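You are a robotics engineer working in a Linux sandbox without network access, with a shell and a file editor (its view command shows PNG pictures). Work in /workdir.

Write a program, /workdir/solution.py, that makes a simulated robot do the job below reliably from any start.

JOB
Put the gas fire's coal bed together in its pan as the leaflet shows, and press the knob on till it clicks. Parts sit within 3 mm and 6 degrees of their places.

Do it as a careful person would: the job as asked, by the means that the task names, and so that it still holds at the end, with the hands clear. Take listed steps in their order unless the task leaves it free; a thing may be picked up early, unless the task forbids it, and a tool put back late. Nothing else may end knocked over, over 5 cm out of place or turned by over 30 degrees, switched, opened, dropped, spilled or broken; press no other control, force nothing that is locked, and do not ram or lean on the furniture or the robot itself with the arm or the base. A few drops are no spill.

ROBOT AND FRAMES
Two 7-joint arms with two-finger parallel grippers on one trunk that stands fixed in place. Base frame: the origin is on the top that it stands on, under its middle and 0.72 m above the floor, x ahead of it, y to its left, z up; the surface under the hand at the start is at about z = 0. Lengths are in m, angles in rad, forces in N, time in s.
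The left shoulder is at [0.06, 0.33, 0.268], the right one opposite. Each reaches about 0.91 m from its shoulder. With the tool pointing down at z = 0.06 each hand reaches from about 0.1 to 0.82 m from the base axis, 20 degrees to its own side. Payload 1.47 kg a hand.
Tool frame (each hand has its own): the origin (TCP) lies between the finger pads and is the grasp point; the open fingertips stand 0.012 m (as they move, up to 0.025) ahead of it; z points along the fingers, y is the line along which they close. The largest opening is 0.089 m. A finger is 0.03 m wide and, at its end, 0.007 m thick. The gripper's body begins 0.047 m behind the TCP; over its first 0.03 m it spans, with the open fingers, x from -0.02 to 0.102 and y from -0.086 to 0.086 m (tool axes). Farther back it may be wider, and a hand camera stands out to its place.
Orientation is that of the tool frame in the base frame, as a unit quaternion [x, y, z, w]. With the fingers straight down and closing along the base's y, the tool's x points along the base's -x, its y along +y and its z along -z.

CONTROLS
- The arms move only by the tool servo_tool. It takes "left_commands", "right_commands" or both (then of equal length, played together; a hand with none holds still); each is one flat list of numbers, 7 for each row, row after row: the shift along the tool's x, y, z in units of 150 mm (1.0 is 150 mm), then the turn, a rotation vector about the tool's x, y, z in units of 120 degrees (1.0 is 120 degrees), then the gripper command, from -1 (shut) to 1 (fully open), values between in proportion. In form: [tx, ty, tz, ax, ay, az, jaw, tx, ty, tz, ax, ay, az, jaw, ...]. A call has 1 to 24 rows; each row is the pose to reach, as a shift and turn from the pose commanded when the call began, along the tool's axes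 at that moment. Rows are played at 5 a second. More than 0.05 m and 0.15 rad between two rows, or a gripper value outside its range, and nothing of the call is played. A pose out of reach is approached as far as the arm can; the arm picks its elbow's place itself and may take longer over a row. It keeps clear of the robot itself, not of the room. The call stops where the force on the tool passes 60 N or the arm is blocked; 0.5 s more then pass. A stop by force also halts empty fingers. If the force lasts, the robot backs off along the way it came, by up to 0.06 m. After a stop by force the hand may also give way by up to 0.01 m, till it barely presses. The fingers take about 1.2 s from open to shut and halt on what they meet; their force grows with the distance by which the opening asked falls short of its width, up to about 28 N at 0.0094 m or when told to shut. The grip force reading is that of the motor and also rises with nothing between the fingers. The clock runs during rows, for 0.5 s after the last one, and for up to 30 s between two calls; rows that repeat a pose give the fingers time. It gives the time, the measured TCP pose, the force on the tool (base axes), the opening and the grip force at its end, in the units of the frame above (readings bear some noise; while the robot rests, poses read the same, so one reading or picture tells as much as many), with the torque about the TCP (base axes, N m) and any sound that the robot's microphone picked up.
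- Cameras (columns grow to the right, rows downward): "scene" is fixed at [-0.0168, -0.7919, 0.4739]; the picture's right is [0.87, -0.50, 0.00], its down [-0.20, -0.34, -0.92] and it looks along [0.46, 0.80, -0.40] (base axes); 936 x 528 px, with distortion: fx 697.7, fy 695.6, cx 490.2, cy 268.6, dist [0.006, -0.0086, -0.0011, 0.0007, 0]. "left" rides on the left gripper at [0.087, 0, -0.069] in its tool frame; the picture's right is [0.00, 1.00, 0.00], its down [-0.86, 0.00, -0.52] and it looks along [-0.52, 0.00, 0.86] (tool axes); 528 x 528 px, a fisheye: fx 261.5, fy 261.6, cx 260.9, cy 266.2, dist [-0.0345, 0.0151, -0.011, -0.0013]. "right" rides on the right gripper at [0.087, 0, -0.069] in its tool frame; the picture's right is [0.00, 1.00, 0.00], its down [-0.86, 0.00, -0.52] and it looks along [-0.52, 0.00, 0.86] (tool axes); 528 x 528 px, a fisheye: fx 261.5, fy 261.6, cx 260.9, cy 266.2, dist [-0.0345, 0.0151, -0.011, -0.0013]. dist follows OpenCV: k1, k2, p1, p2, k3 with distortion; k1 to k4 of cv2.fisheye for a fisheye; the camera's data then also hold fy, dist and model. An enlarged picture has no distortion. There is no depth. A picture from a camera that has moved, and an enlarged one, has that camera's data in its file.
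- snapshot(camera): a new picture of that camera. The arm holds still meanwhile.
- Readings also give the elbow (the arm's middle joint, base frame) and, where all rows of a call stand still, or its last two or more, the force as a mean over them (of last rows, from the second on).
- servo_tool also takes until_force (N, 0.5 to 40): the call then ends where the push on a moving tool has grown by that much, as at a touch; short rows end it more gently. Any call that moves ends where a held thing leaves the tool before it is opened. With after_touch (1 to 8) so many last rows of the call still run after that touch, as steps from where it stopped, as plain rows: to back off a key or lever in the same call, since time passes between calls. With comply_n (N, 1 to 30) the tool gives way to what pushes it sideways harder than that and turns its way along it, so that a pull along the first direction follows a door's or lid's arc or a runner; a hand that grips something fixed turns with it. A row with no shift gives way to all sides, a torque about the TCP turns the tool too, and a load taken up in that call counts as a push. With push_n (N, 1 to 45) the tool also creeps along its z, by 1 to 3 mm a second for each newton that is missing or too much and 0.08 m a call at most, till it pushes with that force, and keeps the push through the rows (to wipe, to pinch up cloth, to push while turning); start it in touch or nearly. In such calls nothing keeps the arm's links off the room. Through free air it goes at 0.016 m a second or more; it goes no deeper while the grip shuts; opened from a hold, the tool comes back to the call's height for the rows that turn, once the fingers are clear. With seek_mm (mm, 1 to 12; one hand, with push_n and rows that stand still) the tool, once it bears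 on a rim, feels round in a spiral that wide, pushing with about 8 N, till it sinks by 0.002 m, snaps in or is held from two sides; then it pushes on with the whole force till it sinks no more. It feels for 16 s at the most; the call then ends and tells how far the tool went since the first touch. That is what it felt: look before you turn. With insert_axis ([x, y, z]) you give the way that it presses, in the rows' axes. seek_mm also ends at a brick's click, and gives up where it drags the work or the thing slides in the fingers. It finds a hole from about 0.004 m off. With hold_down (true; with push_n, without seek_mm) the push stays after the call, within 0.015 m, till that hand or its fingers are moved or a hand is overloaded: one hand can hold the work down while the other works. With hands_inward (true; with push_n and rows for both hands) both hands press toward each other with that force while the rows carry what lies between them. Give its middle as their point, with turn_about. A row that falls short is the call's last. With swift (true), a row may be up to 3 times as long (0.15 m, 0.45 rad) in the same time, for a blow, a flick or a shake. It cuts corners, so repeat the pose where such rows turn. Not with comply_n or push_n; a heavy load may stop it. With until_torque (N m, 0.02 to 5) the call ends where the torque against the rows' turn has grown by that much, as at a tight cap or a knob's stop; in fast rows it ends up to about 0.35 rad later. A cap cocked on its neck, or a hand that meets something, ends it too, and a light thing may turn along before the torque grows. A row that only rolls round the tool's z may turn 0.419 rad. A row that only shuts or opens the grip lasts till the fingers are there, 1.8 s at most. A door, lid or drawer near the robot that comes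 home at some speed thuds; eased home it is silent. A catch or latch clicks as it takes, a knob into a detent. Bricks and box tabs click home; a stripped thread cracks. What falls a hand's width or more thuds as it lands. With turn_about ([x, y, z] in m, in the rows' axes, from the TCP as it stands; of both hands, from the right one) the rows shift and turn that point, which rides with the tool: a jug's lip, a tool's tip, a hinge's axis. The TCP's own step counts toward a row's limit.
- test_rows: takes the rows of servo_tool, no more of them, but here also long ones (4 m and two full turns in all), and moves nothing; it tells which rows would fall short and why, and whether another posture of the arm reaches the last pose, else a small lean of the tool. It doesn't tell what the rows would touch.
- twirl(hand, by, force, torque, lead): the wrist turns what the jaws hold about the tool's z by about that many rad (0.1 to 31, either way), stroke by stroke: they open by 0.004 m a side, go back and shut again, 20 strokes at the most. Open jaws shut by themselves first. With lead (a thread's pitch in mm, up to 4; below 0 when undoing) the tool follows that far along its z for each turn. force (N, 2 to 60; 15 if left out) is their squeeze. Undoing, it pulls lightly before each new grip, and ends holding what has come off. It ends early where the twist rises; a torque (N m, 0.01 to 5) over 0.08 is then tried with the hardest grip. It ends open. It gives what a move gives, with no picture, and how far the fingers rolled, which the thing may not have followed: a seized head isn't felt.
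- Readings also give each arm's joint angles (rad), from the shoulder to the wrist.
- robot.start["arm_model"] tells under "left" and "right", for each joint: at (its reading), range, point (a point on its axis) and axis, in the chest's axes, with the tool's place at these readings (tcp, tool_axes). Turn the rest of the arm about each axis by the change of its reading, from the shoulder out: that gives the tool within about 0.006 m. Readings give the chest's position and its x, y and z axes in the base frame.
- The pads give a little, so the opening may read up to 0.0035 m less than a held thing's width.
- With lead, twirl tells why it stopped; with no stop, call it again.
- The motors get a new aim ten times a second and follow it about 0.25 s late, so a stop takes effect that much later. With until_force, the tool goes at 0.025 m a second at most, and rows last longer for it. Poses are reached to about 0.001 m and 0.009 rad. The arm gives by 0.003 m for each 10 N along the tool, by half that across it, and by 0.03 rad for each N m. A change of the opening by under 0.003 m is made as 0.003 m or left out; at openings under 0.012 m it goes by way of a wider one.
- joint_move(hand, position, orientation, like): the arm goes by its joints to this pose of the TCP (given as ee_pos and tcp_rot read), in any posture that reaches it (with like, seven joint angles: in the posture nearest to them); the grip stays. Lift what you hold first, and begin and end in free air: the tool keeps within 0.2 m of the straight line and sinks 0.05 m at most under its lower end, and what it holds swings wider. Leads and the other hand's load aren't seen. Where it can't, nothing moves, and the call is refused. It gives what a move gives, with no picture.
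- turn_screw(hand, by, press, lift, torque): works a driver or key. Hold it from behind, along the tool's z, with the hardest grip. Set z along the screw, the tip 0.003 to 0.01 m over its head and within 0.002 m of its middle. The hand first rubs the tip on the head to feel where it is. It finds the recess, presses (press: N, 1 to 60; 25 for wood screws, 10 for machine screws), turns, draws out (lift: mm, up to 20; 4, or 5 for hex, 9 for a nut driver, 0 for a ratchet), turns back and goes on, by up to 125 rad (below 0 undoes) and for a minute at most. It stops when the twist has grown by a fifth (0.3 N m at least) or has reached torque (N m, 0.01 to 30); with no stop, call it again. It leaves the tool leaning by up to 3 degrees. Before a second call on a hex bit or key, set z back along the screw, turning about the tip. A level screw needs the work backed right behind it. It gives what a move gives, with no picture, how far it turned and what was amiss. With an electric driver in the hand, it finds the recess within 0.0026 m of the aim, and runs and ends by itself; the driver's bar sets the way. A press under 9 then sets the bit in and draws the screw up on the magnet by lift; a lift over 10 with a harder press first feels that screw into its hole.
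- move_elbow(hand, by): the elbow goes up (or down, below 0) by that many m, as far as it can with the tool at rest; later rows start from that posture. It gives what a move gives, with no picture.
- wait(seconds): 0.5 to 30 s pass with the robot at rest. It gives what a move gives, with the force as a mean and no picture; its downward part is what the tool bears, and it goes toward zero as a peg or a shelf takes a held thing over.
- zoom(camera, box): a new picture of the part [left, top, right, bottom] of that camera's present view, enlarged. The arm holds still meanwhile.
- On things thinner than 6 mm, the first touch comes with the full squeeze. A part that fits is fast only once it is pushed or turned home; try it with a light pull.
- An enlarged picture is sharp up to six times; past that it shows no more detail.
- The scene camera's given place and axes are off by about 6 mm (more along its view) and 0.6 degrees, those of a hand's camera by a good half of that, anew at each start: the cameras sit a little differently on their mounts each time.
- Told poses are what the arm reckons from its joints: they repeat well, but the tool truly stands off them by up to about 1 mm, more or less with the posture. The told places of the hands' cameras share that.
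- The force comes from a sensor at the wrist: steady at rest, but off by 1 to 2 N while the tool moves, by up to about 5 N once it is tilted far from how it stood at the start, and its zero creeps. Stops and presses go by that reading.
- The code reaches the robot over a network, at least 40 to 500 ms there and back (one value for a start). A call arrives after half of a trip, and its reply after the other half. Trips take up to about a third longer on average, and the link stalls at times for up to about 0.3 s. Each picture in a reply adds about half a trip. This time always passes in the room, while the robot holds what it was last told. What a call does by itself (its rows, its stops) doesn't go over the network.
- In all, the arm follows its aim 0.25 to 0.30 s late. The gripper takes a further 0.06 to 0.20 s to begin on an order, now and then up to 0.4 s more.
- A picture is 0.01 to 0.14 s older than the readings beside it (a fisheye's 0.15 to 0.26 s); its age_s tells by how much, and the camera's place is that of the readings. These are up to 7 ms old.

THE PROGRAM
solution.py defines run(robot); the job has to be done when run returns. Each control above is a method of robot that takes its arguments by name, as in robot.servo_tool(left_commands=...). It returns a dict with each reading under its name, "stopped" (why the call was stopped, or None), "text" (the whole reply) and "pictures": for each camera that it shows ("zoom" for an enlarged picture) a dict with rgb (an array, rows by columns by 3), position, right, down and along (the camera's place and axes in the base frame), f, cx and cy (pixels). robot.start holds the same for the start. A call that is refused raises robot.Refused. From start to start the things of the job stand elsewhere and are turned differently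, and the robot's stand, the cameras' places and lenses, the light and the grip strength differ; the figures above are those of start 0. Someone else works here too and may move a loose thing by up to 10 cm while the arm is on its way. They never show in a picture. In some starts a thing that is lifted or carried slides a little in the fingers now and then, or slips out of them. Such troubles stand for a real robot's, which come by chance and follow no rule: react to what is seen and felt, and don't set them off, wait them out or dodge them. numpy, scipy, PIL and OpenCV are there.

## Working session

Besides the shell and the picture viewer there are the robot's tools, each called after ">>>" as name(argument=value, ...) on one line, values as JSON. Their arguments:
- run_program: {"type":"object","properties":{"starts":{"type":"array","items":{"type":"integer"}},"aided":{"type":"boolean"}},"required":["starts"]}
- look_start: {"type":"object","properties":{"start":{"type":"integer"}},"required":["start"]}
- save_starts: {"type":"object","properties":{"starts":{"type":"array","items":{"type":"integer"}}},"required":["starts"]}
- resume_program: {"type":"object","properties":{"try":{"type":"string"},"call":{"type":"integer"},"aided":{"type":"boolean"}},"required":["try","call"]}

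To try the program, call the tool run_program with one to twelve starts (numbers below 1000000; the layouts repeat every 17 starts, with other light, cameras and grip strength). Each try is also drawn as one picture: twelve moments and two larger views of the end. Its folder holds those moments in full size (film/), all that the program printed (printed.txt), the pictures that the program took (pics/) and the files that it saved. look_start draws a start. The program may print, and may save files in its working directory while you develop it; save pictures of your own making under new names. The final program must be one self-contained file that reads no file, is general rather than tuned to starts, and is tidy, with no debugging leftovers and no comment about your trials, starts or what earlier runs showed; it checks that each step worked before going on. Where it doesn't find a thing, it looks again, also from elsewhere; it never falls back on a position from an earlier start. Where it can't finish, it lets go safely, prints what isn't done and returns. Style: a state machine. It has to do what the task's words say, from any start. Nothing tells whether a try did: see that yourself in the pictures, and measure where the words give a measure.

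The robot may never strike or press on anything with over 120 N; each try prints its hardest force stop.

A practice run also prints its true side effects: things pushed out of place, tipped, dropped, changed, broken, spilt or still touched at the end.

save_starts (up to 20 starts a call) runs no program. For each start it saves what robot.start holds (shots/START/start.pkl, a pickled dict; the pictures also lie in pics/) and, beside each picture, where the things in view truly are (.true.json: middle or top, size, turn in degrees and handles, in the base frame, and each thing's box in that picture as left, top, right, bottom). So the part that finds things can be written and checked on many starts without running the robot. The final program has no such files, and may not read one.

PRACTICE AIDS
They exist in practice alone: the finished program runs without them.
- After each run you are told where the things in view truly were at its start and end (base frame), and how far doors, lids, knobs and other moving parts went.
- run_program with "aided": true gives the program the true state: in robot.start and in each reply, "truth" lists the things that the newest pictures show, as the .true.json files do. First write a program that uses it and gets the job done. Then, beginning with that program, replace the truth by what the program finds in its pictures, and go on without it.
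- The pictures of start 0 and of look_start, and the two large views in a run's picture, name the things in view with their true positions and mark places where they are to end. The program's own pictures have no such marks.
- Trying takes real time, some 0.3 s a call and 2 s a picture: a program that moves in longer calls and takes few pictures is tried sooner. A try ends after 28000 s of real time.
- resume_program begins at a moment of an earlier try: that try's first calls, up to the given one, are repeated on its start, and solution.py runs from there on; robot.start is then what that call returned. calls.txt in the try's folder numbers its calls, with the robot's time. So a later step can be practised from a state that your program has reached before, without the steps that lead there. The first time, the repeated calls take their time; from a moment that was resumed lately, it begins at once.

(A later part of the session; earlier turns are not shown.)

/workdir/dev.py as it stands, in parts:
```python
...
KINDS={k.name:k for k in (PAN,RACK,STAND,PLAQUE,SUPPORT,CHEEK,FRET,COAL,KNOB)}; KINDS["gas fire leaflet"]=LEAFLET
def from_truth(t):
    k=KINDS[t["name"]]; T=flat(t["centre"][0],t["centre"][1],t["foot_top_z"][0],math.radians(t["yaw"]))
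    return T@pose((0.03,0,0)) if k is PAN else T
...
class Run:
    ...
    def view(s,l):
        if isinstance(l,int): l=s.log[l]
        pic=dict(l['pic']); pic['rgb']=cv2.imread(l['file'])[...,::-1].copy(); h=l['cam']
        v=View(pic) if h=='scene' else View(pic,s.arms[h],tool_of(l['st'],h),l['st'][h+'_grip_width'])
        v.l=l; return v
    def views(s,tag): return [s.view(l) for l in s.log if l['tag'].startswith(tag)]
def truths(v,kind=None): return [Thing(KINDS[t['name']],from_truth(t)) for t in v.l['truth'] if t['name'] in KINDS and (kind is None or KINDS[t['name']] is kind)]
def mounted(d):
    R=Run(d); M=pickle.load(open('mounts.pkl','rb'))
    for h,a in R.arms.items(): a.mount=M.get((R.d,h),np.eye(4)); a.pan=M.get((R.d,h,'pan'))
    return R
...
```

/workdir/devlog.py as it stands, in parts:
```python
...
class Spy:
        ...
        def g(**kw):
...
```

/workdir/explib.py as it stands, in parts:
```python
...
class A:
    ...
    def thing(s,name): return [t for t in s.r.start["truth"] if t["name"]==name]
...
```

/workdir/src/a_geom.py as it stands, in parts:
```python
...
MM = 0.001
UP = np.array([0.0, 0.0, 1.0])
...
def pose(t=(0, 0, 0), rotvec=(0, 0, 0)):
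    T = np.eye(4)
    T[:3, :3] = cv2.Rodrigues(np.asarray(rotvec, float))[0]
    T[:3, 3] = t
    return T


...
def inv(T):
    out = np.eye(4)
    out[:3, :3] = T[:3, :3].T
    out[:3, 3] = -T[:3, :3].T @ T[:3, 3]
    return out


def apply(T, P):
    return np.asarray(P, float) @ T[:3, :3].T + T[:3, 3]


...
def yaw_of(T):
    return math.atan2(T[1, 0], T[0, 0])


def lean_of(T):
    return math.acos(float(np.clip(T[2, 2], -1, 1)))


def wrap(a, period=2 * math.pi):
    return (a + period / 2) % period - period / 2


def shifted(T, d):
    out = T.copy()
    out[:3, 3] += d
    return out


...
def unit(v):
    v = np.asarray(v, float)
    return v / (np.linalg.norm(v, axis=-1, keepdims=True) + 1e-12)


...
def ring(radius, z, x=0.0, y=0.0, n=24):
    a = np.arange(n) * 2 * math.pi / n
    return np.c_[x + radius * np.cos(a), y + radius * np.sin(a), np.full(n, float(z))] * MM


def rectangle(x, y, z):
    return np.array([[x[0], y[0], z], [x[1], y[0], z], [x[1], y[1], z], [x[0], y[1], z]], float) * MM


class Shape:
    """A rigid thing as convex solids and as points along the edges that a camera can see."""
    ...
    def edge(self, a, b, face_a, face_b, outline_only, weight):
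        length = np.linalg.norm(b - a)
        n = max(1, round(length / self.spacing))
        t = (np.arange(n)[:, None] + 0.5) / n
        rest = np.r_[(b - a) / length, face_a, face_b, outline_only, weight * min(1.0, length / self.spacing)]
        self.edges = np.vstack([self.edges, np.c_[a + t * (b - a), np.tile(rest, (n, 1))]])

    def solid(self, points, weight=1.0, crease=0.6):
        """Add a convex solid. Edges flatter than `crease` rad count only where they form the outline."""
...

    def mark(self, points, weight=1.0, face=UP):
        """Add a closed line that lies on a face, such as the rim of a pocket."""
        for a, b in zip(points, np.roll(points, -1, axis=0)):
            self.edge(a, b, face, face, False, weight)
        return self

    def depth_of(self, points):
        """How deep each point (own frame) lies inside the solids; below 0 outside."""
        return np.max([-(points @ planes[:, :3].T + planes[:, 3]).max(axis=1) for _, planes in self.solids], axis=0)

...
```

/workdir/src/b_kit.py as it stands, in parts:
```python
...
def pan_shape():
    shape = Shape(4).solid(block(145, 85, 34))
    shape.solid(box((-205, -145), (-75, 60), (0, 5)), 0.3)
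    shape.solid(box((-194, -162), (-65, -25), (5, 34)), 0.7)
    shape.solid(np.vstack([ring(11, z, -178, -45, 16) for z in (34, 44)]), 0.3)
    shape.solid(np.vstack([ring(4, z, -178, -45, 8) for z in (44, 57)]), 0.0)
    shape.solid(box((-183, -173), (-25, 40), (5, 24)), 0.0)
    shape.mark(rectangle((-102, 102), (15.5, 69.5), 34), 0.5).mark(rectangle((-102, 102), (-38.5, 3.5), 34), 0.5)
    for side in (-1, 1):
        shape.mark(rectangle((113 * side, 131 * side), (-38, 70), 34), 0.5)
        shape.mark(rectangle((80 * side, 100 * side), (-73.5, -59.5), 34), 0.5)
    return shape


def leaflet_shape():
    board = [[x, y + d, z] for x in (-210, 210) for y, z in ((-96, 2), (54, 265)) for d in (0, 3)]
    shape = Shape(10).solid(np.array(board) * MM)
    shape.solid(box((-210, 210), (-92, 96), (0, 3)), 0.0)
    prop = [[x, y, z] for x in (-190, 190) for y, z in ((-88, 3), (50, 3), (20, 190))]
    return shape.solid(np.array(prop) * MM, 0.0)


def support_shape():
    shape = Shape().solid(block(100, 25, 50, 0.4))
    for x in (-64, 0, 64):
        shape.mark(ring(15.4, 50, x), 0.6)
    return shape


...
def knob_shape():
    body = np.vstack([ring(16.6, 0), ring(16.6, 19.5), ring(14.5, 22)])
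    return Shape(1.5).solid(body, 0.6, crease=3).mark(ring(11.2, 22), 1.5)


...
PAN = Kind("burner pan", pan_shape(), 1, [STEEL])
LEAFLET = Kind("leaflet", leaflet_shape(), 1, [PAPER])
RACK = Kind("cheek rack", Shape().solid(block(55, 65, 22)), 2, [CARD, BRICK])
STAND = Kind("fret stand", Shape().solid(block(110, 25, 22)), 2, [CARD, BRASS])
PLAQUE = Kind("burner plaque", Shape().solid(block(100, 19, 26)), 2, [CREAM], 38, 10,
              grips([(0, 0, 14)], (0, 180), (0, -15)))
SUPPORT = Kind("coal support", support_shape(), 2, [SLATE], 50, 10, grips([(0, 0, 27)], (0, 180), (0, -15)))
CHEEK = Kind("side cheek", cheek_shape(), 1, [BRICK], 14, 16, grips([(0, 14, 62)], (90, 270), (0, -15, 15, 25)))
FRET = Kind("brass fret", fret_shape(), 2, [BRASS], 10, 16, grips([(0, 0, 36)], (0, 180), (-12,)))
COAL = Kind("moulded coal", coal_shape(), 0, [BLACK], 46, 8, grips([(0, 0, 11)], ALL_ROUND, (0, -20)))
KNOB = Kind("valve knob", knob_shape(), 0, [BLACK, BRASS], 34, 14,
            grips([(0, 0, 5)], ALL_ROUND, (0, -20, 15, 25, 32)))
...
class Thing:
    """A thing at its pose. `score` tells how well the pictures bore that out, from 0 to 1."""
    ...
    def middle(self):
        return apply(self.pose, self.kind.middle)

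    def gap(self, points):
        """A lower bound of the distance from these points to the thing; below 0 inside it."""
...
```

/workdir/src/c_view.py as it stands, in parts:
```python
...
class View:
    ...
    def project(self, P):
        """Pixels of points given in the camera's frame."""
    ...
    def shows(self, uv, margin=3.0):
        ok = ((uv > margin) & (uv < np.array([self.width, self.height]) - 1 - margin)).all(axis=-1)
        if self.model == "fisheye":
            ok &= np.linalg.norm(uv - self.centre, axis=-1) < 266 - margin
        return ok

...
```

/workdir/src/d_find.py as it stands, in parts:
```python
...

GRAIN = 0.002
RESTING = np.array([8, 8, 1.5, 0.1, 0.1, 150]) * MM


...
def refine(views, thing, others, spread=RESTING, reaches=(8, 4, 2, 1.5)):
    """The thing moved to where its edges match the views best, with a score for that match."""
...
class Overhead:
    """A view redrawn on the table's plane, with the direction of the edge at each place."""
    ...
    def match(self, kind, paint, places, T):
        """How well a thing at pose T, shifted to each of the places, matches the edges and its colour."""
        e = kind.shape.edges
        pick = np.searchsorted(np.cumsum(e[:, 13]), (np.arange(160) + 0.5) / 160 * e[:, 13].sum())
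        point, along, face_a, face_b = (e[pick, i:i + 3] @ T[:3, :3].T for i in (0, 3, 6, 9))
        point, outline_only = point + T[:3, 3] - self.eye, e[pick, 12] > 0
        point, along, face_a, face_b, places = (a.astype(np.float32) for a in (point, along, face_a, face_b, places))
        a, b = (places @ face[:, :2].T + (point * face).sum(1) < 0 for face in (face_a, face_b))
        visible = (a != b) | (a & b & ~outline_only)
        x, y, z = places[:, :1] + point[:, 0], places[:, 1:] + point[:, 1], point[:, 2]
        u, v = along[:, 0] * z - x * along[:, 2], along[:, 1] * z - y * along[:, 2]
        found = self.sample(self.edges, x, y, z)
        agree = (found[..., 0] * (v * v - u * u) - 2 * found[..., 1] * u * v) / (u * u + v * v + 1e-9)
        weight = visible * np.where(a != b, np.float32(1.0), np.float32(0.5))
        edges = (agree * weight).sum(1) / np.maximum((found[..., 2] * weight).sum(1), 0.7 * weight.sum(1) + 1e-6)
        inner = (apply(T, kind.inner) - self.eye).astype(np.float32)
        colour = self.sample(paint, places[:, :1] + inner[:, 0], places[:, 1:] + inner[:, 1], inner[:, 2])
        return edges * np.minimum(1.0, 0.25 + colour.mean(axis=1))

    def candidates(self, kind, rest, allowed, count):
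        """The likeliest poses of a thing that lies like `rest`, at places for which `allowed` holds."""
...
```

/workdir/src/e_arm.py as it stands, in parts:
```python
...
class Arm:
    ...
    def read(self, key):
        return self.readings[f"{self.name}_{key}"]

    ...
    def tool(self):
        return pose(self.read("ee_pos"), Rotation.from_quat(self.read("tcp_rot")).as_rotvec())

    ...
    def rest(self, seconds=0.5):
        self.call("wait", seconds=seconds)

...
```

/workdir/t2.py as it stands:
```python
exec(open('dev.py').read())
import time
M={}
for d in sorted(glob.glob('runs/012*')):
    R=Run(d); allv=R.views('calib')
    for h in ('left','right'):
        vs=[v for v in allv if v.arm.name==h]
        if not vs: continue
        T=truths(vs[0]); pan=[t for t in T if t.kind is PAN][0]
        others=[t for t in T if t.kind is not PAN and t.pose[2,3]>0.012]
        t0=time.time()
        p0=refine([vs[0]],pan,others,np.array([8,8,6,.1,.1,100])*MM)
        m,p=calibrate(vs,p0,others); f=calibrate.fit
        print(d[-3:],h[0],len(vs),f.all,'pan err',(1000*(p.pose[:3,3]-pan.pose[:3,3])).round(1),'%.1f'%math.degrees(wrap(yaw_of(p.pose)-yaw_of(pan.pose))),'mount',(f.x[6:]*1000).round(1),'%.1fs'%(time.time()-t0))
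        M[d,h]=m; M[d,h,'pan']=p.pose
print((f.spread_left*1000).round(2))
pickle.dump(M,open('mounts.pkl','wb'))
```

View /workdir/v/a.png

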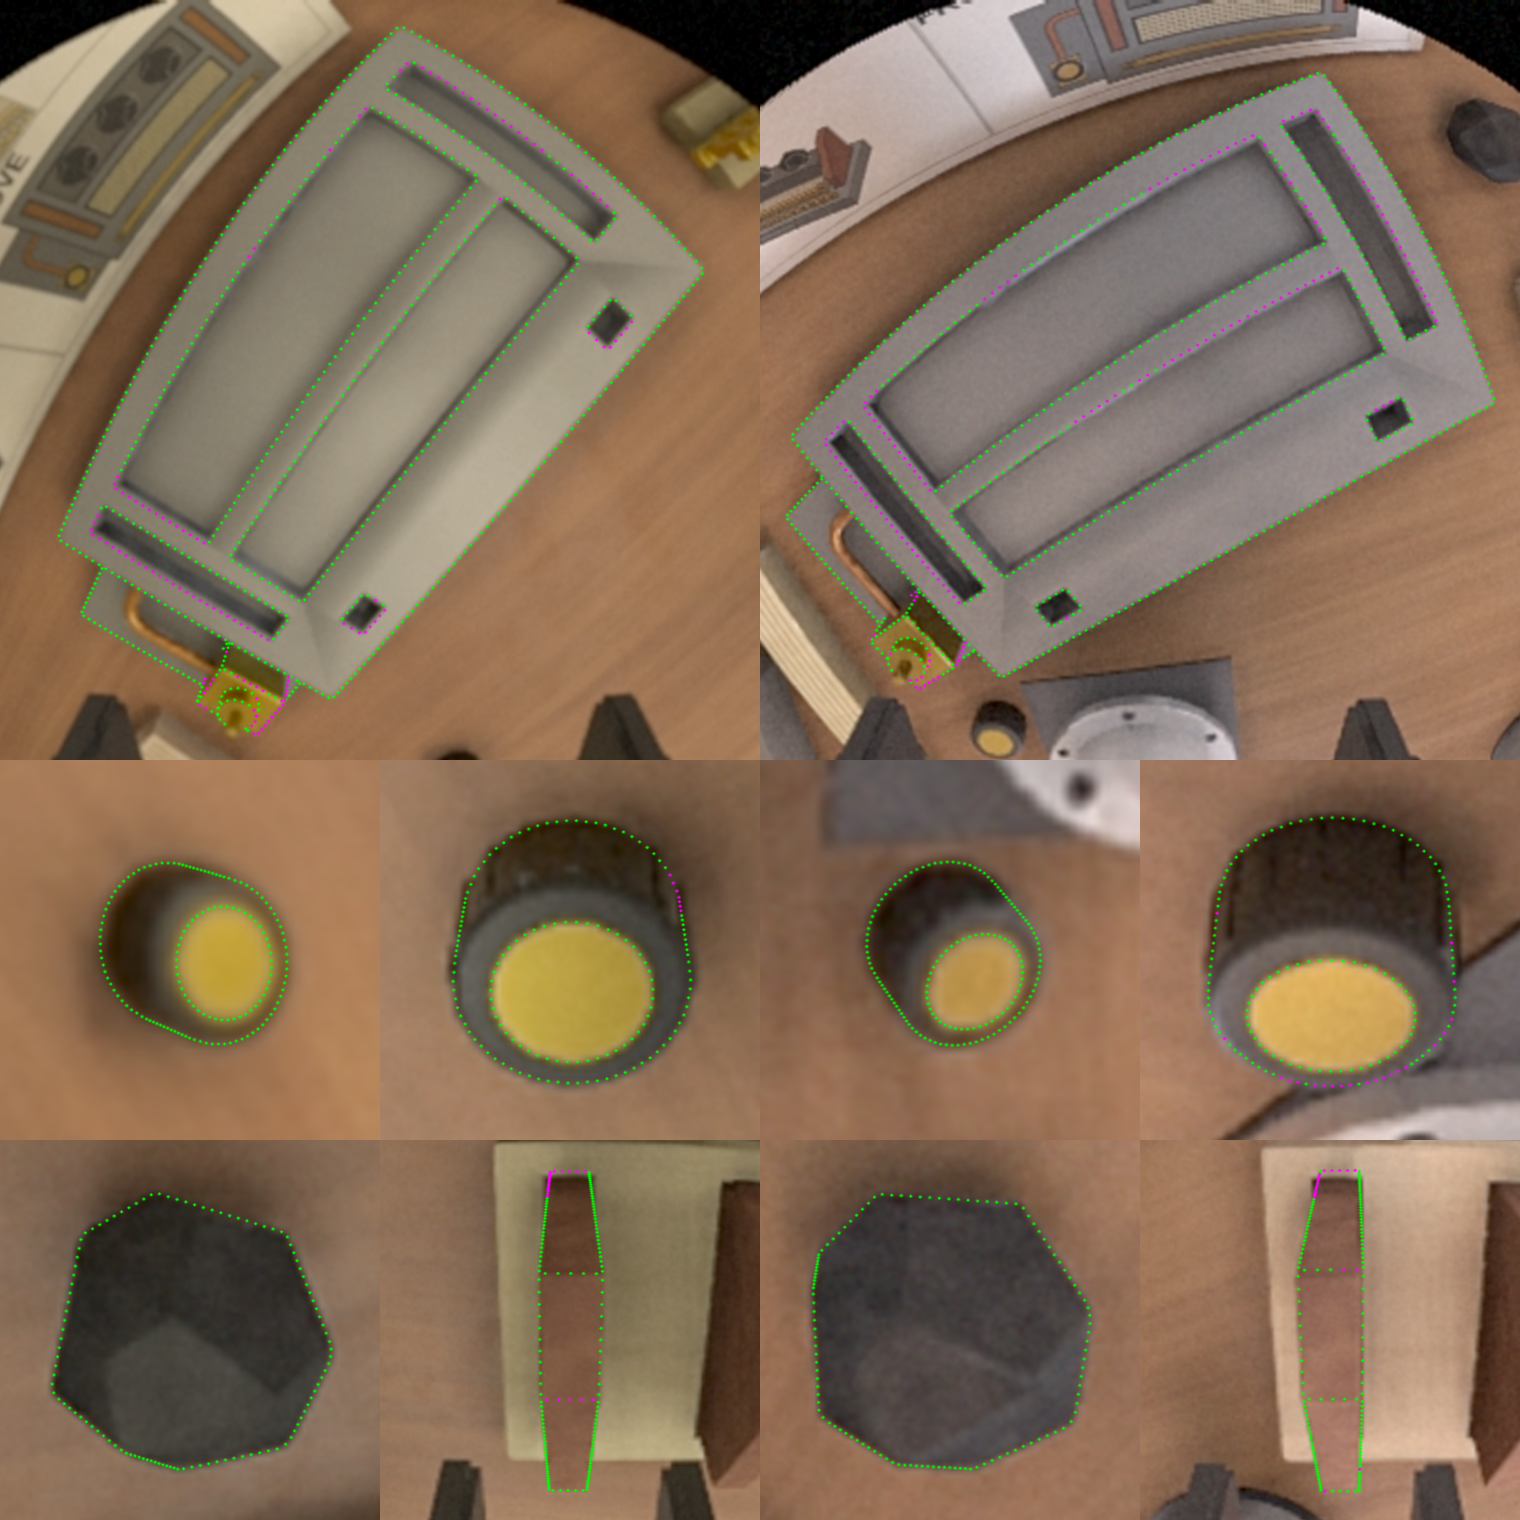

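```bash
cd /workdir && python - <<'E'
s=open('src/a_geom.py').read()
a=s.index("    def mark("); b=s.index("    def depth_of")
s=s[:a]+'''    def mark(self, points, weight=1.0, pocket=False):
        """Add a closed line on a top face. The rim of a pocket counts only where it hides the pocket's wall."""
        for a, b in zip(points, np.roll(points, -1, axis=0)):
            wall = unit(np.cross(UP, b - a))
            wall *= np.sign(wall @ (points.mean(axis=0) - a))
            self.edge(a, b, UP, wall if pocket else UP, pocket, weight)
        return self

'''+s[b:]
open('src/a_geom.py','w').write(s)
s=open('src/b_kit.py').read()
a=s.index("    shape.mark(rectangle((-102"); b=s.index("def leaflet_shape")
s=s[:a]+'''    pockets = [((-102, 102), (15.5, 69.5)), ((-102, 102), (-38.5, 3.5)), ((113, 131), (-38, 70)),
               ((-131, -113), (-38, 70)), ((80, 100), (-73.5, -59.5)), ((-100, -80), (-73.5, -59.5))]
    for x, y in pockets:
        shape.mark(rectangle(x, y, 34), 0.7, pocket=True)
    return shape


'''+s[b:]
s=s.replace("shape.mark(ring(15.4, 50, x), 0.6)","shape.mark(ring(15.4, 50, x), 0.8, pocket=True)")
s=s.replace("body = np.vstack([ring(16.6, 0), ring(16.6, 19.5), ring(14.5, 22)])","body = np.vstack([ring(16.5, 0), ring(17.1, 3), ring(17.1, 18), ring(14.5, 22)])")
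open('src/b_kit.py','w').write(s)
E
python t2.py | cut -c1-100 | head -8
cat > t3.py <<'E'
exec(open('dev.py').read())
D={}
for d in sorted(glob.glob('runs/012*')):
    if d.endswith('103'): continue
    R=mounted(d)
    for l in R.log:
        tag=l['tag'].split()[0]
        if tag not in('pre','at','after'): continue
        k=KINDS[l['tag'].split(' ',1)[1]]; v=R.view(l); T=truths(v)
        if v.arm.pan is None or not truths(v,k): continue
        z=[t for x in R.log[:4] for t in x['truth'] if t['name']=='burner pan'][0]['foot_top_z'][0]
        for t in T: t.pose[2,3]+=v.arm.pan[2,3]-z
        t=min([t for t in T if t.kind is k],key=lambda t:np.linalg.norm(t.middle[:2]-v.tool[:2,3]))
        if np.linalg.norm(t.middle[:2]-v.tool[:2,3])>0.05: continue
        f=refine([v],t,[o for o in T if o is not t],np.array([5,5,8,.1,.1,50])*MM,(4,2,1.5))
        e=(f.middle-t.middle)*1000; h=unit(v.tool[:3,0]*(1,1,0))
        D.setdefault((k.name,tag),[]).append([e@h,e@np.cross(UP,h),e[2],f.score])
for k in sorted(D):
    a=np.array(D[k]); print(k,len(a),'median',np.median(a,0).round(2),'sd',a.std(0).round(2),'min score',a[:,3].min().round(2))
E
python t3.py
```

```text
102 l 3 [np.float64(0.8), np.float64(0.8)] pan err [-0.6 -0.2  0.6] -0.4 mount [-1.3 -0.8 -0.6  0.5 
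102 r 3 [np.float64(0.78), np.float64(0.78)] pan err [-0.4 -0.1 -0.7] -0.5 mount [ 3.3 -0.2 -0.1 -0.
103 r 3 [np.float64(0.38), np.float64(0.38)] pan err [-5.5  1.9 -9.9] 0.1 mount [-8.1  3.1  1.6 12. 
104 l 3 [np.float64(0.77), np.float64(0.77)] pan err [ 0.5 -0.   0.9] -0.4 mount [-2.6 -2.9 -1.7 -2.
104 r 3 [np.float64(0.76), np.float64(0.76)] pan err [0.3 0.4 2.2] -0.1 mount [ 0.2  2.7  1.6 -4.2  
105 l 3 [np.float64(0.79), np.float64(0.79)] pan err [-0.5  0.3 -2.2] -0.1 mount [-1.7 -5.4 -3.3  0.
105 r 3 [np.float64(0.74), np.float64(0.74)] pan err [0.  1.2 2.5] -0.4 mount [-0.1  1.2  0.7 -0.2 -
106 l 3 [np.float64(0.8), np.float64(0.8)] pan err [-0.6 -0.4 -2. ] -0.6 mount [ 1.6 -0.4 -0.4 -0.5 
('brass fret', 'after') 11 median [ 0.67 -0.33 -0.88  0.76] sd [0.82 0.56 2.04 0.03] min score 0.71
('brass fret', 'at') 11 median [ 0.45 -0.3  -0.71  0.8 ] sd [1.71 0.38 2.51 0.03] min score 0.75
('brass fret', 'pre') 11 median [ 0.33 -0.43 -0.16  0.74] sd [0.67 0.28 1.13 0.04] min score 0.69
('burner plaque', 'after') 10 median [-0.09 -0.42  1.01  0.95] sd [0.37 0.58 0.47 0.02] min score 0.9
('burner plaque', 'at') 10 median [-0.19 -0.41  0.11  0.91] sd [0.69 0.52 0.19 0.04] min score 0.8
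('burner plaque', 'pre') 11 median [ 0.06 -0.34  0.52  0.93] sd [0.57 0.51 0.25 0.02] min score 0.89
('coal support', 'after') 11 median [-0.2  -0.68 -0.    0.7 ] sd [0.61 0.56 1.09 0.13] min score 0.26
('coal support', 'at') 12 median [-0.3   0.01 -0.7   0.87] sd [0.63 0.4  0.36 0.08] min score 0.68
('coal support', 'pre') 12 median [ 0.14 -0.04 -0.1   0.79] sd [0.55 0.39 0.35 0.05] min score 0.75
('moulded coal', 'after') 31 median [-0.62 -0.46 -0.7   0.77] sd [1.08 0.63 2.63 0.07] min score 0.58
('moulded coal', 'at') 33 median [-0.45 -0.3   0.    0.83] sd [0.87 0.75 0.65 0.06] min score 0.72
('moulded coal', 'pre') 33 median [-1.02 -0.08 -1.33  0.95] sd [0.81 0.72 0.9  0.02] min score 0.89
('side cheek', 'after') 22 median [-0.54 -0.2  -0.63  0.78] sd [1.56 0.62 3.58 0.13] min score 0.37
('side cheek', 'at') 24 median [ 0.27 -0.27  0.39  0.82] sd [1.21 0.82 1.   0.06] min score 0.65
('side cheek', 'pre') 24 median [ 0.91 -0.26  1.32  0.71] sd [1.49 0.66 2.3  0.1 ] min score 0.35
('valve knob', 'after') 11 median [ 1.84 -0.09  3.29  0.86] sd [0.52 0.49 0.77 0.09] min score 0.66
('valve knob', 'at') 11 median [ 1.88 -0.04  1.59  0.91] sd [0.58 0.66 0.6  0.09] min score 0.68
('valve knob', 'pre') 11 median [ 2.1  -0.2   3.09  0.93] sd [0.54 0.5  0.86 0.1 ] min score 0.68
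```

```bash
cd /workdir && cat >> dev.py <<'E'
def levelled(d):
    R=mounted(d); R.table=[t for x in R.log[:4] for t in x['truth'] if t['name']=='burner pan'][0]['foot_top_z'][0]
    for h,a in R.arms.items():
        if a.pan is None: continue
        a.mount=shifted(a.mount,np.array([0,-0.52,0.86])*(a.pan[2,3]-R.table)); a.pan=a.pan.copy(); a.pan[2,3]=R.table
    return R
E
cat > t4.py <<'E'
exec(open('dev.py').read())
V=[]
for d in sorted(glob.glob('runs/012*')):
    if d.endswith('103'): continue
    R=levelled(d)
    for tag in('pre valve','at valve','after valve'):
        for v in R.views(tag)[:1]:
            t=truths(v,KNOB)[0]; V.append((tag,v,t))
def ev(rb,rr,zt,rd,zd,rt):
    KNOB.shape=Shape(1.5).solid(np.vstack([ring(rb,0),ring(rr,3),ring(rr,zt),ring(rt,22)]),0.6,crease=3).mark(ring(rd,zd),1.5); E={}
    for tag,v,t in V:
        f=refine([v],t,[],np.array([5,5,8,.1,.1,.1])*MM,(3,2,1.5)); e=(f.middle-t.middle)*1000; h=unit(v.tool[:3,0]*(1,1,0)); E.setdefault(tag,[]).append([e@h,e[2],f.info[0]])
    print((rb,rr,zt,rd,zd,rt),*[np.median(a,0).round(2) for a in E.values()])
for p in [(16.5,17.1,18,11.2,22,14.5),(16.5,17.1,18,11.5,22,14.5),(17,17.4,18,11.4,22,14.5),(17,17.4,19,11.4,22,15),(17,17.4,19,11.4,22.5,15),(17,17.4,18,11.4,22.5,14.5),(16.5,17.5,19,11.5,22.3,15),(17,17.2,20,11.4,22.3,15)]: ev(*p)
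E
python t4.py
```

```text
(16.5, 17.1, 18, 11.2, 22, 14.5) [2.1  2.98 0.95] [1.95 1.56 0.92] [1.85 3.22 0.91]
(16.5, 17.1, 18, 11.5, 22, 14.5) [1.29 2.14 0.88] [1.5  1.27 0.85] [1.04 2.   0.84]
(17, 17.4, 18, 11.4, 22, 14.5) [0.42 1.1  0.95] [0.5  0.88 0.92] [0.34 1.14 0.92]
(17, 17.4, 19, 11.4, 22, 15) [0.17 0.46 0.95] [0.28 0.6  0.92] [0.07 0.43 0.92]
(17, 17.4, 19, 11.4, 22.5, 15) [-0.09  0.06  0.95] [-0.14  0.04  0.93] [0.   0.09 0.92]
(17, 17.4, 18, 11.4, 22.5, 14.5) [0.2  0.46 0.93] [0.19 0.08 0.9 ] [0.23 0.42 0.88]
(16.5, 17.5, 19, 11.5, 22.3, 15) [0.17 0.24 0.94] [0.45 0.35 0.9 ] [0.02 0.17 0.9 ]
(17, 17.2, 20, 11.4, 22.3, 15) [-0.    0.1   0.92] [-0.04  0.35  0.91] [-0.    0.08  0.9 ]
```

```bash
cd /workdir && python - <<'E'
s=open('src/b_kit.py').read()
s=s.replace("body = np.vstack([ring(16.5, 0), ring(17.1, 3), ring(17.1, 18), ring(14.5, 22)])","body = np.vstack([ring(17, 0), ring(17.4, 3), ring(17.4, 19), ring(15, 22)])").replace("mark(ring(11.2, 22), 1.5)","mark(ring(11.4, 22.5), 1.5)")
open('src/b_kit.py','w').write(s)
s=open('src/d_find.py').read()
s=s.replace("(np.arange(160) + 0.5) / 160","(np.arange(EDGE_SAMPLES) + 0.5) / EDGE_SAMPLES").replace("GRAIN = 0.002\n","GRAIN = 0.002\nEDGE_SAMPLES = 110\n")
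s+='''

def in_sight(view, thing):
    """Whether a view shows a thing from near enough to judge it."""
    seen = apply(inv(view.camera), thing.middle)
    return 0.02 < seen[2] and np.linalg.norm(seen) < 0.5 + thing.kind.radius and view.shows(view.project(seen), 10)


def collide(a, b):
    """Whether two things cannot both be where they are said to be."""
    return min((a.gap(apply(b.pose, b.kind.inner)) + 1), b.gap(apply(a.pose, a.kind.inner)) + 1) < 1 - 0.003 \\
        if {a.kind, b.kind} not in ({RACK, CHEEK}, {STAND, FRET}) else False


def search(overheads, kind, rests, known, allowed):
    """Things of a kind that the views show apart from the known ones, the best first."""
    def free(points):
        ok = allowed(points)
        for other in known:
            ok &= other.kind.shape.depth_of(apply(inv(other.pose), points)) < 0.002
        return ok

    guesses = [refine([overhead.view], guess, known) for overhead in overheads for rest in rests
               for guess in overhead.candidates(kind, rest, free, 5)]
    tried, found = [], []
    for guess in sorted(guesses, key=lambda thing: -thing.score):
        if len(tried) < 8 and not any(alike(guess, other) for other in tried):
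            tried.append(guess)
            views = [overhead.view for overhead in overheads if in_sight(overhead.view, guess)]
            if views:
                found.append(refine(views, guess, known, RESTING, (6, 3, 1.5)))
                found[-1].n = len(views)
    found = [thing for thing in found if not any(collide(thing, other) for other in known)]
    return sorted(found, key=lambda thing: -thing.score)


def turned_from(thing, where):
    """The angle by which a thing is turned from a pose, leaving out turns that make no difference."""
    step = inv(where) @ thing.pose
    if not thing.kind.turns:
        return lean_of(step)
    return math.hypot(lean_of(step), wrap(yaw_of(step), 2 * math.pi / thing.kind.turns))


def alike(a, b):
    return np.linalg.norm(a.middle - b.middle) < 0.008 and turned_from(a, b.pose) < 0.15
'''
open('src/d_find.py','w').write(s)
E
cat > t1.py <<'E'
exec(open('dev.py').read())
import time
def err(t,g):
    d=np.linalg.norm(t.middle[:2]-g.middle[:2]); return d*1000,math.degrees(turned_from(t,g.pose))
runs=sorted(glob.glob('runs/012*'))
for d in [runs[int(i)] for i in sys.argv[1].split(',')]:
    R=levelled(d); vs=R.views('survey')+[v for v in R.views('calib')[:3]]; T=[]
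    for v in vs[:4]:
        for t in truths(v):
            if not any(o.kind is t.kind and err(o,t)[0]<5 for o in T): T.append(t)
    T+=[Thing(KINDS[t['name']],from_truth(t)) for t in [] ]
    table=R.table; t00=time.time(); O=[Overhead(v,table) for v in vs]; known=[t for t in T if t.kind is PAN]; out=d[-3:]
    def allowed(P): return (P[:,0]>0)&(P[:,0]<0.78)&(np.abs(P[:,1])<0.8)
    for kind,n in ((LEAFLET,1),(PLAQUE,1),(SUPPORT,1),(STAND,1),(RACK,1),(CHEEK,2),(FRET,1),(COAL,3),(KNOB,1)):
        t0=time.time(); F=search(O,kind,[pose((0,0,table+(0.008 if kind in(CHEEK,FRET) else 0)))],known,allowed)
        took=[]; rest=[]
        for f in F:
            f.e=min([err(f,g) for g in T if g.kind is kind] or [(0,0)]); f.ok=f.e[0]<10 and f.e[1]<6
            if len(took)<n and not any(collide(f,o) for o in took): took.append(f)
            elif not f.ok and not any(collide(f,o) for o in took if n>1): rest.append(f)
        known+=took
        out+=' |%s '%kind.name.split()[-1][:4]+','.join('%.2f'%f.score+('' if f.ok else '!!(%.0f,%.0f)'%f.e) for f in took)+(' (%.2f:%.0f)'%(rest[0].score,rest[0].e[0]) if rest else '')+('' if len(took)==n else ' MISSING')
    print(out,'%.0fs'%(time.time()-t00),flush=True)
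E
export OMP_NUM_THREADS=1 OPENBLAS_NUM_THREADS=1; (python t1.py 0,2,3,4,5,6 > /tmp/a.txt 2>&1 &  python t1.py 7,8,9,10,11 > /tmp/b.txt 2>&1; wait); cat /tmp/a.txt /tmp/b.txt
```

```text
102 |leaf 0.74 (0.31:1047) |plaq 0.71 (0.50:1198) |supp 0.74 (0.36:26) |stan 0.67 (0.63:518) |rack 0.58 (0.56:1125) |chee 0.69,0.65 (0.46:469) |fret 0.51 (0.41:18) |coal 0.76,0.54,0.46 (0.31:496) |knob 0.56 (0.20:98) 37s
104 |leaf 0.73 (0.33:775) |plaq 0.65 (0.51:959) |supp 0.67 (0.26:23) |stan 0.66 (0.50:490) |rack 0.59 (0.40:21) |chee 0.74,0.25!!(288,111) (0.21:526) |fret 0.48 (0.38:23) |coal 0.80,0.78,0.55 (0.14:515) |knob 0.66 (0.21:371) 28s
105 |leaf 0.57 (0.26:15) |plaq 0.67 (0.36:938) |supp 0.70 (0.31:21) |stan 0.57 (0.45:946) |rack 0.57 (0.44:31) |chee 0.59,0.53 (0.46:389) |fret 0.46 (0.43:875) |coal 0.79,0.72,0.49 (0.21:598) |knob 0.75 (0.22:964) 35s
106 |leaf 0.78 |plaq 0.65 (0.41:351) |supp 0.71 (0.34:29) |stan 0.59 (0.40:14) |rack 0.50 (0.37:15) |chee 0.65,0.48 (0.18:226) |fret 0.52 (0.39:13) |coal 0.65,0.47,0.42 |knob 0.63 (0.24:437) 34s
107 |leaf 0.84 |plaq 0.58 (0.44:477) |supp 0.66 (0.30:35) |stan 0.70 (0.50:1261) |rack 0.79 (0.47:34) |chee 0.66,0.24!!(418,88) (0.19:564) |fret 0.56 (0.43:23) |coal 0.69,0.68,0.48 (0.13:572) |knob 0.58 (0.30:462) 38s
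108 |leaf 0.79 (0.31:783) |plaq 0.74 (0.30:988) |supp 0.70 (0.30:24) |stan 0.62 (0.47:519) |rack 0.73 (0.42:1144) |chee 0.49,0.16!!(480,68) (0.13:591) |fret 0.54 (0.37:14) |coal 0.76,0.75,0.56 |knob 0.63 (0.23:759) 35s
109 |leaf 0.67 (0.51:740) |plaq 0.69 (0.33:30) |supp 0.65 (0.33:21) |stan 0.55!!(982,1) (0.44:1004) |rack 0.52 (0.39:14) |chee 0.37!!(993,4),0.20!!(433,95) (0.17:530) |fret 0.46 (0.44:15) |coal 0.49,0.47,0.36 (0.21:471) |knob 0.39 (0.18:348) 31s
110 |leaf 0.88 (0.40:871) |plaq 0.75 (0.54:432) |supp 0.75 (0.33:23) |stan 0.64 (0.51:12) |rack 0.55 (0.53:1019) |chee 0.66,0.62 (0.34:1003) |fret 0.60 (0.48:12) |coal 0.82,0.49,0.43 (0.27:452) |knob 0.50 (0.32:192) 32s
111 |leaf 0.78 (0.25:802) |plaq 0.66 (0.43:1347) |supp 0.33!!(1296,26) (0.31:1458) |stan 0.59 (0.43:14) |rack 0.62 (0.48:747) |chee 0.62,0.52!!(752,70) (0.35:360) |fret 0.54 (0.41:11) |coal 0.77,0.54,0.52 (0.30:538) |knob 0.66 (0.23:42) 35s
112 |leaf 0.73 (0.33:7) |plaq 0.70 (0.48:1321) |supp 0.72 (0.33:49) |stan 0.66 (0.42:29) |rack 0.50!!(585,77) (0.45:572) |chee 0.47,0.36 (0.27:29) |fret 0.48 (0.37:25) |coal 0.69,0.53,0.50 (0.14:472) |knob 0.40 (0.28:528) 38s
113 |leaf 0.76 (0.31:106) |plaq 0.61 (0.37:334) |supp 0.67 (0.35:1338) |stan 0.57 (0.25:13) |rack 0.61 |chee 0.68,0.37!!(11,14) (0.14:456) |fret 0.48 (0.39:10) |coal 0.68,0.56,0.48 (0.21:504) |knob 0.74 (0.34:367) 31s
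```

```bash
cd /workdir && python - <<'E'
exec(open('dev.py').read())
for d in sorted(glob.glob('runs/012*'))[:8]:
    R=Run(d); st=R.log[0]['st']; st2=R.log[2]['st']; print(d[-3:],np.round(st2['left_joint angles'],2),np.round(st['right_joint angles'],2),np.round(st['right_elbow'],2))
s=pickle.load(open('shots/1/start.pkl','rb')); print(s.keys()); print(np.round(s['arm_model']['left']['range'],2).tolist(), np.round(s['left_joint angles'],2))
for k in range(17):
    s=pickle.load(open(f'shots/{k}/start.pkl','rb')); print(k,np.round(s['left_ee_pos'],2),np.round(s['left_joint angles'],1),np.round(s['right_ee_pos'],2),np.round(s['right_joint angles'],1))
E
```

```text
102 [-0.33 -0.54 -0.17  2.25 -0.1   1.27  0.09] [-0.46 -0.67 -0.37  2.26 -0.22  1.52  0.25] [-0.08 -0.28  0.53]
103 [ 1.48 -0.87 -1.01  1.98 -0.71  1.69 -2.57] [-0.58 -0.64 -0.29  2.26 -0.18  1.51  0.2 ] [-0.06 -0.27  0.53]
104 [-0.18 -0.55 -0.27  2.25 -0.17  1.29  0.16] [-0.31 -0.7  -0.46  2.24 -0.29  1.55  0.33] [-0.09 -0.31  0.52]
105 [ 0.   -0.59 -0.41  2.24 -0.26  1.31  0.24] [-0.28 -0.72 -0.48  2.25 -0.31  1.56  0.35] [-0.1  -0.31  0.52]
106 [-0.46 -0.53 -0.07  2.25 -0.04  1.26  0.03] [-0.6  -0.64 -0.28  2.26 -0.17  1.5   0.19] [-0.06 -0.27  0.53]
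107 [-0.3  -0.54 -0.19  2.25 -0.11  1.27  0.1 ] [-0.65 -0.63 -0.24  2.26 -0.14  1.5   0.16] [-0.05 -0.26  0.53]
108 [-0.3  -0.54 -0.19  2.25 -0.11  1.28  0.1 ] [-0.12 -0.78 -0.57  2.24 -0.39  1.6   0.45] [-0.12 -0.34  0.51]
109 [-0.43 -0.53 -0.09  2.25 -0.05  1.27  0.05] [-0.35 -0.69 -0.44  2.25 -0.28  1.54  0.31] [-0.09 -0.3   0.52]
dict_keys(['stopped', 'text', 'time', 'left_ee_pos', 'left_tcp_rot', 'left_wrist_force', 'left_ft_torque', 'left_grip_width', 'left_finger_force', 'left_joint angles', 'left_elbow', 'right_ee_pos', 'right_tcp_rot', 'right_wrist_force', 'right_ft_torque', 'right_grip_width', 'right_finger_force', 'right_joint angles', 'right_elbow', 'chest position', 'chest axes', 'pictures', 'arm_model'])
[[-3.05, 3.05], [-2.02, 2.06], [-3.05, 3.05], [-0.05, 3.16], [-3.05, 3.05], [-1.66, 3.11], [-3.05, 3.05]] [-0.82 -0.4   0.56  2.25  0.22  1.24  2.78]
0 [0.34 0.19 0.34] [ 1.2 -0.7 -0.5  2.2 -0.3  1.5 -2.4] [ 0.38 -0.1   0.31] [ 0.8 -0.3 -0.2  2.1 -0.1  1.3 -2.5]
1 [0.43 0.39 0.27] [-0.8 -0.4  0.6  2.2  0.2  1.2  2.8] [ 0.39 -0.05  0.35] [ 0.6 -0.2  0.1  1.9  0.   1.4 -2.4]
2 [0.38 0.1  0.34] [ 0.9 -0.3 -0.2  2.  -0.1  1.4 -2.5] [ 0.42 -0.19  0.28] [ 1.1 -0.4 -0.7  2.2 -0.3  1.3 -2.5]
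3 [0.36 0.15 0.35] [ 0.9 -0.4 -0.3  2.1 -0.1  1.5 -2.5] [ 0.41 -0.21  0.29] [ 1.1 -0.5 -0.7  2.2 -0.3  1.3 -2.5]
4 [0.46 0.45 0.27] [-0.9 -0.2  0.5  2.1  0.1  1.2  2.7] [ 0.38 -0.08  0.35] [ 0.7 -0.2 -0.1  1.9 -0.   1.4 -2.5]
5 [ 0.46 -0.04  0.22] [ 0.6  0.3  0.1  1.8 -0.   1.1 -2.4] [ 0.19 -0.71  0.29] [-1.2 -0.3 -0.   2.1 -0.   1.3  1.9]
6 [0.45 0.11 0.28] [ 0.6 -0.1 -0.1  2.  -0.   1.2 -2.6] [ 0.43 -0.26  0.25] [ 1.5 -0.8 -1.   2.3 -0.7  1.4 -2.4]
7 [0.39 0.06 0.32] [ 0.6 -0.2  0.1  2.   0.   1.3 -2.5] [ 0.42 -0.33  0.25] [ 1.3 -0.8 -1.   2.3 -0.7  1.4 -2.6]
8 [0.42 0.19 0.29] [ 1.3 -0.4 -0.7  2.2 -0.3  1.3 -2.5] [ 0.42 -0.2   0.25] [ 1.1 -0.4 -0.7  2.3 -0.3  1.2 -2.5]
9 [0.07 0.73 0.3 ] [-1.6 -0.3  0.   2.1  0.   1.3  1.6] [0.39 0.06 0.34] [ 0.8  0.1  0.1  1.6 -0.   1.4 -2.3]
10 [0.39 0.42 0.3 ] [-0.9 -0.6  0.5  2.3  0.3  1.4  2.6] [ 0.52 -0.01  0.31] [ 0.3  0.3  0.4  1.4 -0.1  1.4 -2.5]
11 [0.47 0.32 0.26] [-1.1 -0.5  1.   2.2  0.4  1.3  2.8] [ 0.46 -0.05  0.24] [ 0.4  0.1  0.2  1.9 -0.   1.2 -2.5]
12 [0.11 0.73 0.28] [-1.4 -0.3 -0.   2.2 -0.   1.2  1.7] [0.46 0.04 0.26] [ 0.7  0.2  0.1  1.6 -0.   1.3 -2.4]
13 [0.2 0.7 0.3] [-1.2 -0.3 -0.   2.1 -0.   1.3  1.9] [0.46 0.07 0.26] [ 0.7  0.3  0.1  1.6 -0.   1.3 -2.3]
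14 [0.38 0.1  0.3 ] [ 1.  -0.3 -0.3  2.1 -0.1  1.3 -2.4] [ 0.43 -0.29  0.31] [ 1.4 -0.8 -0.9  2.1 -0.6  1.6 -2.5]
15 [0.38 0.1  0.32] [ 0.9 -0.3 -0.2  2.1 -0.1  1.4 -2.5] [ 0.43 -0.18  0.3 ] [ 1.2 -0.4 -0.6  2.1 -0.2  1.3 -2.6]
16 [0.42 0.48 0.24] [-1.3 -0.4  0.8  2.3  0.3  1.2  2.5] [0.46 0.03 0.31] [ 0.6  0.2  0.2  1.6 -0.   1.4 -2.4]
```

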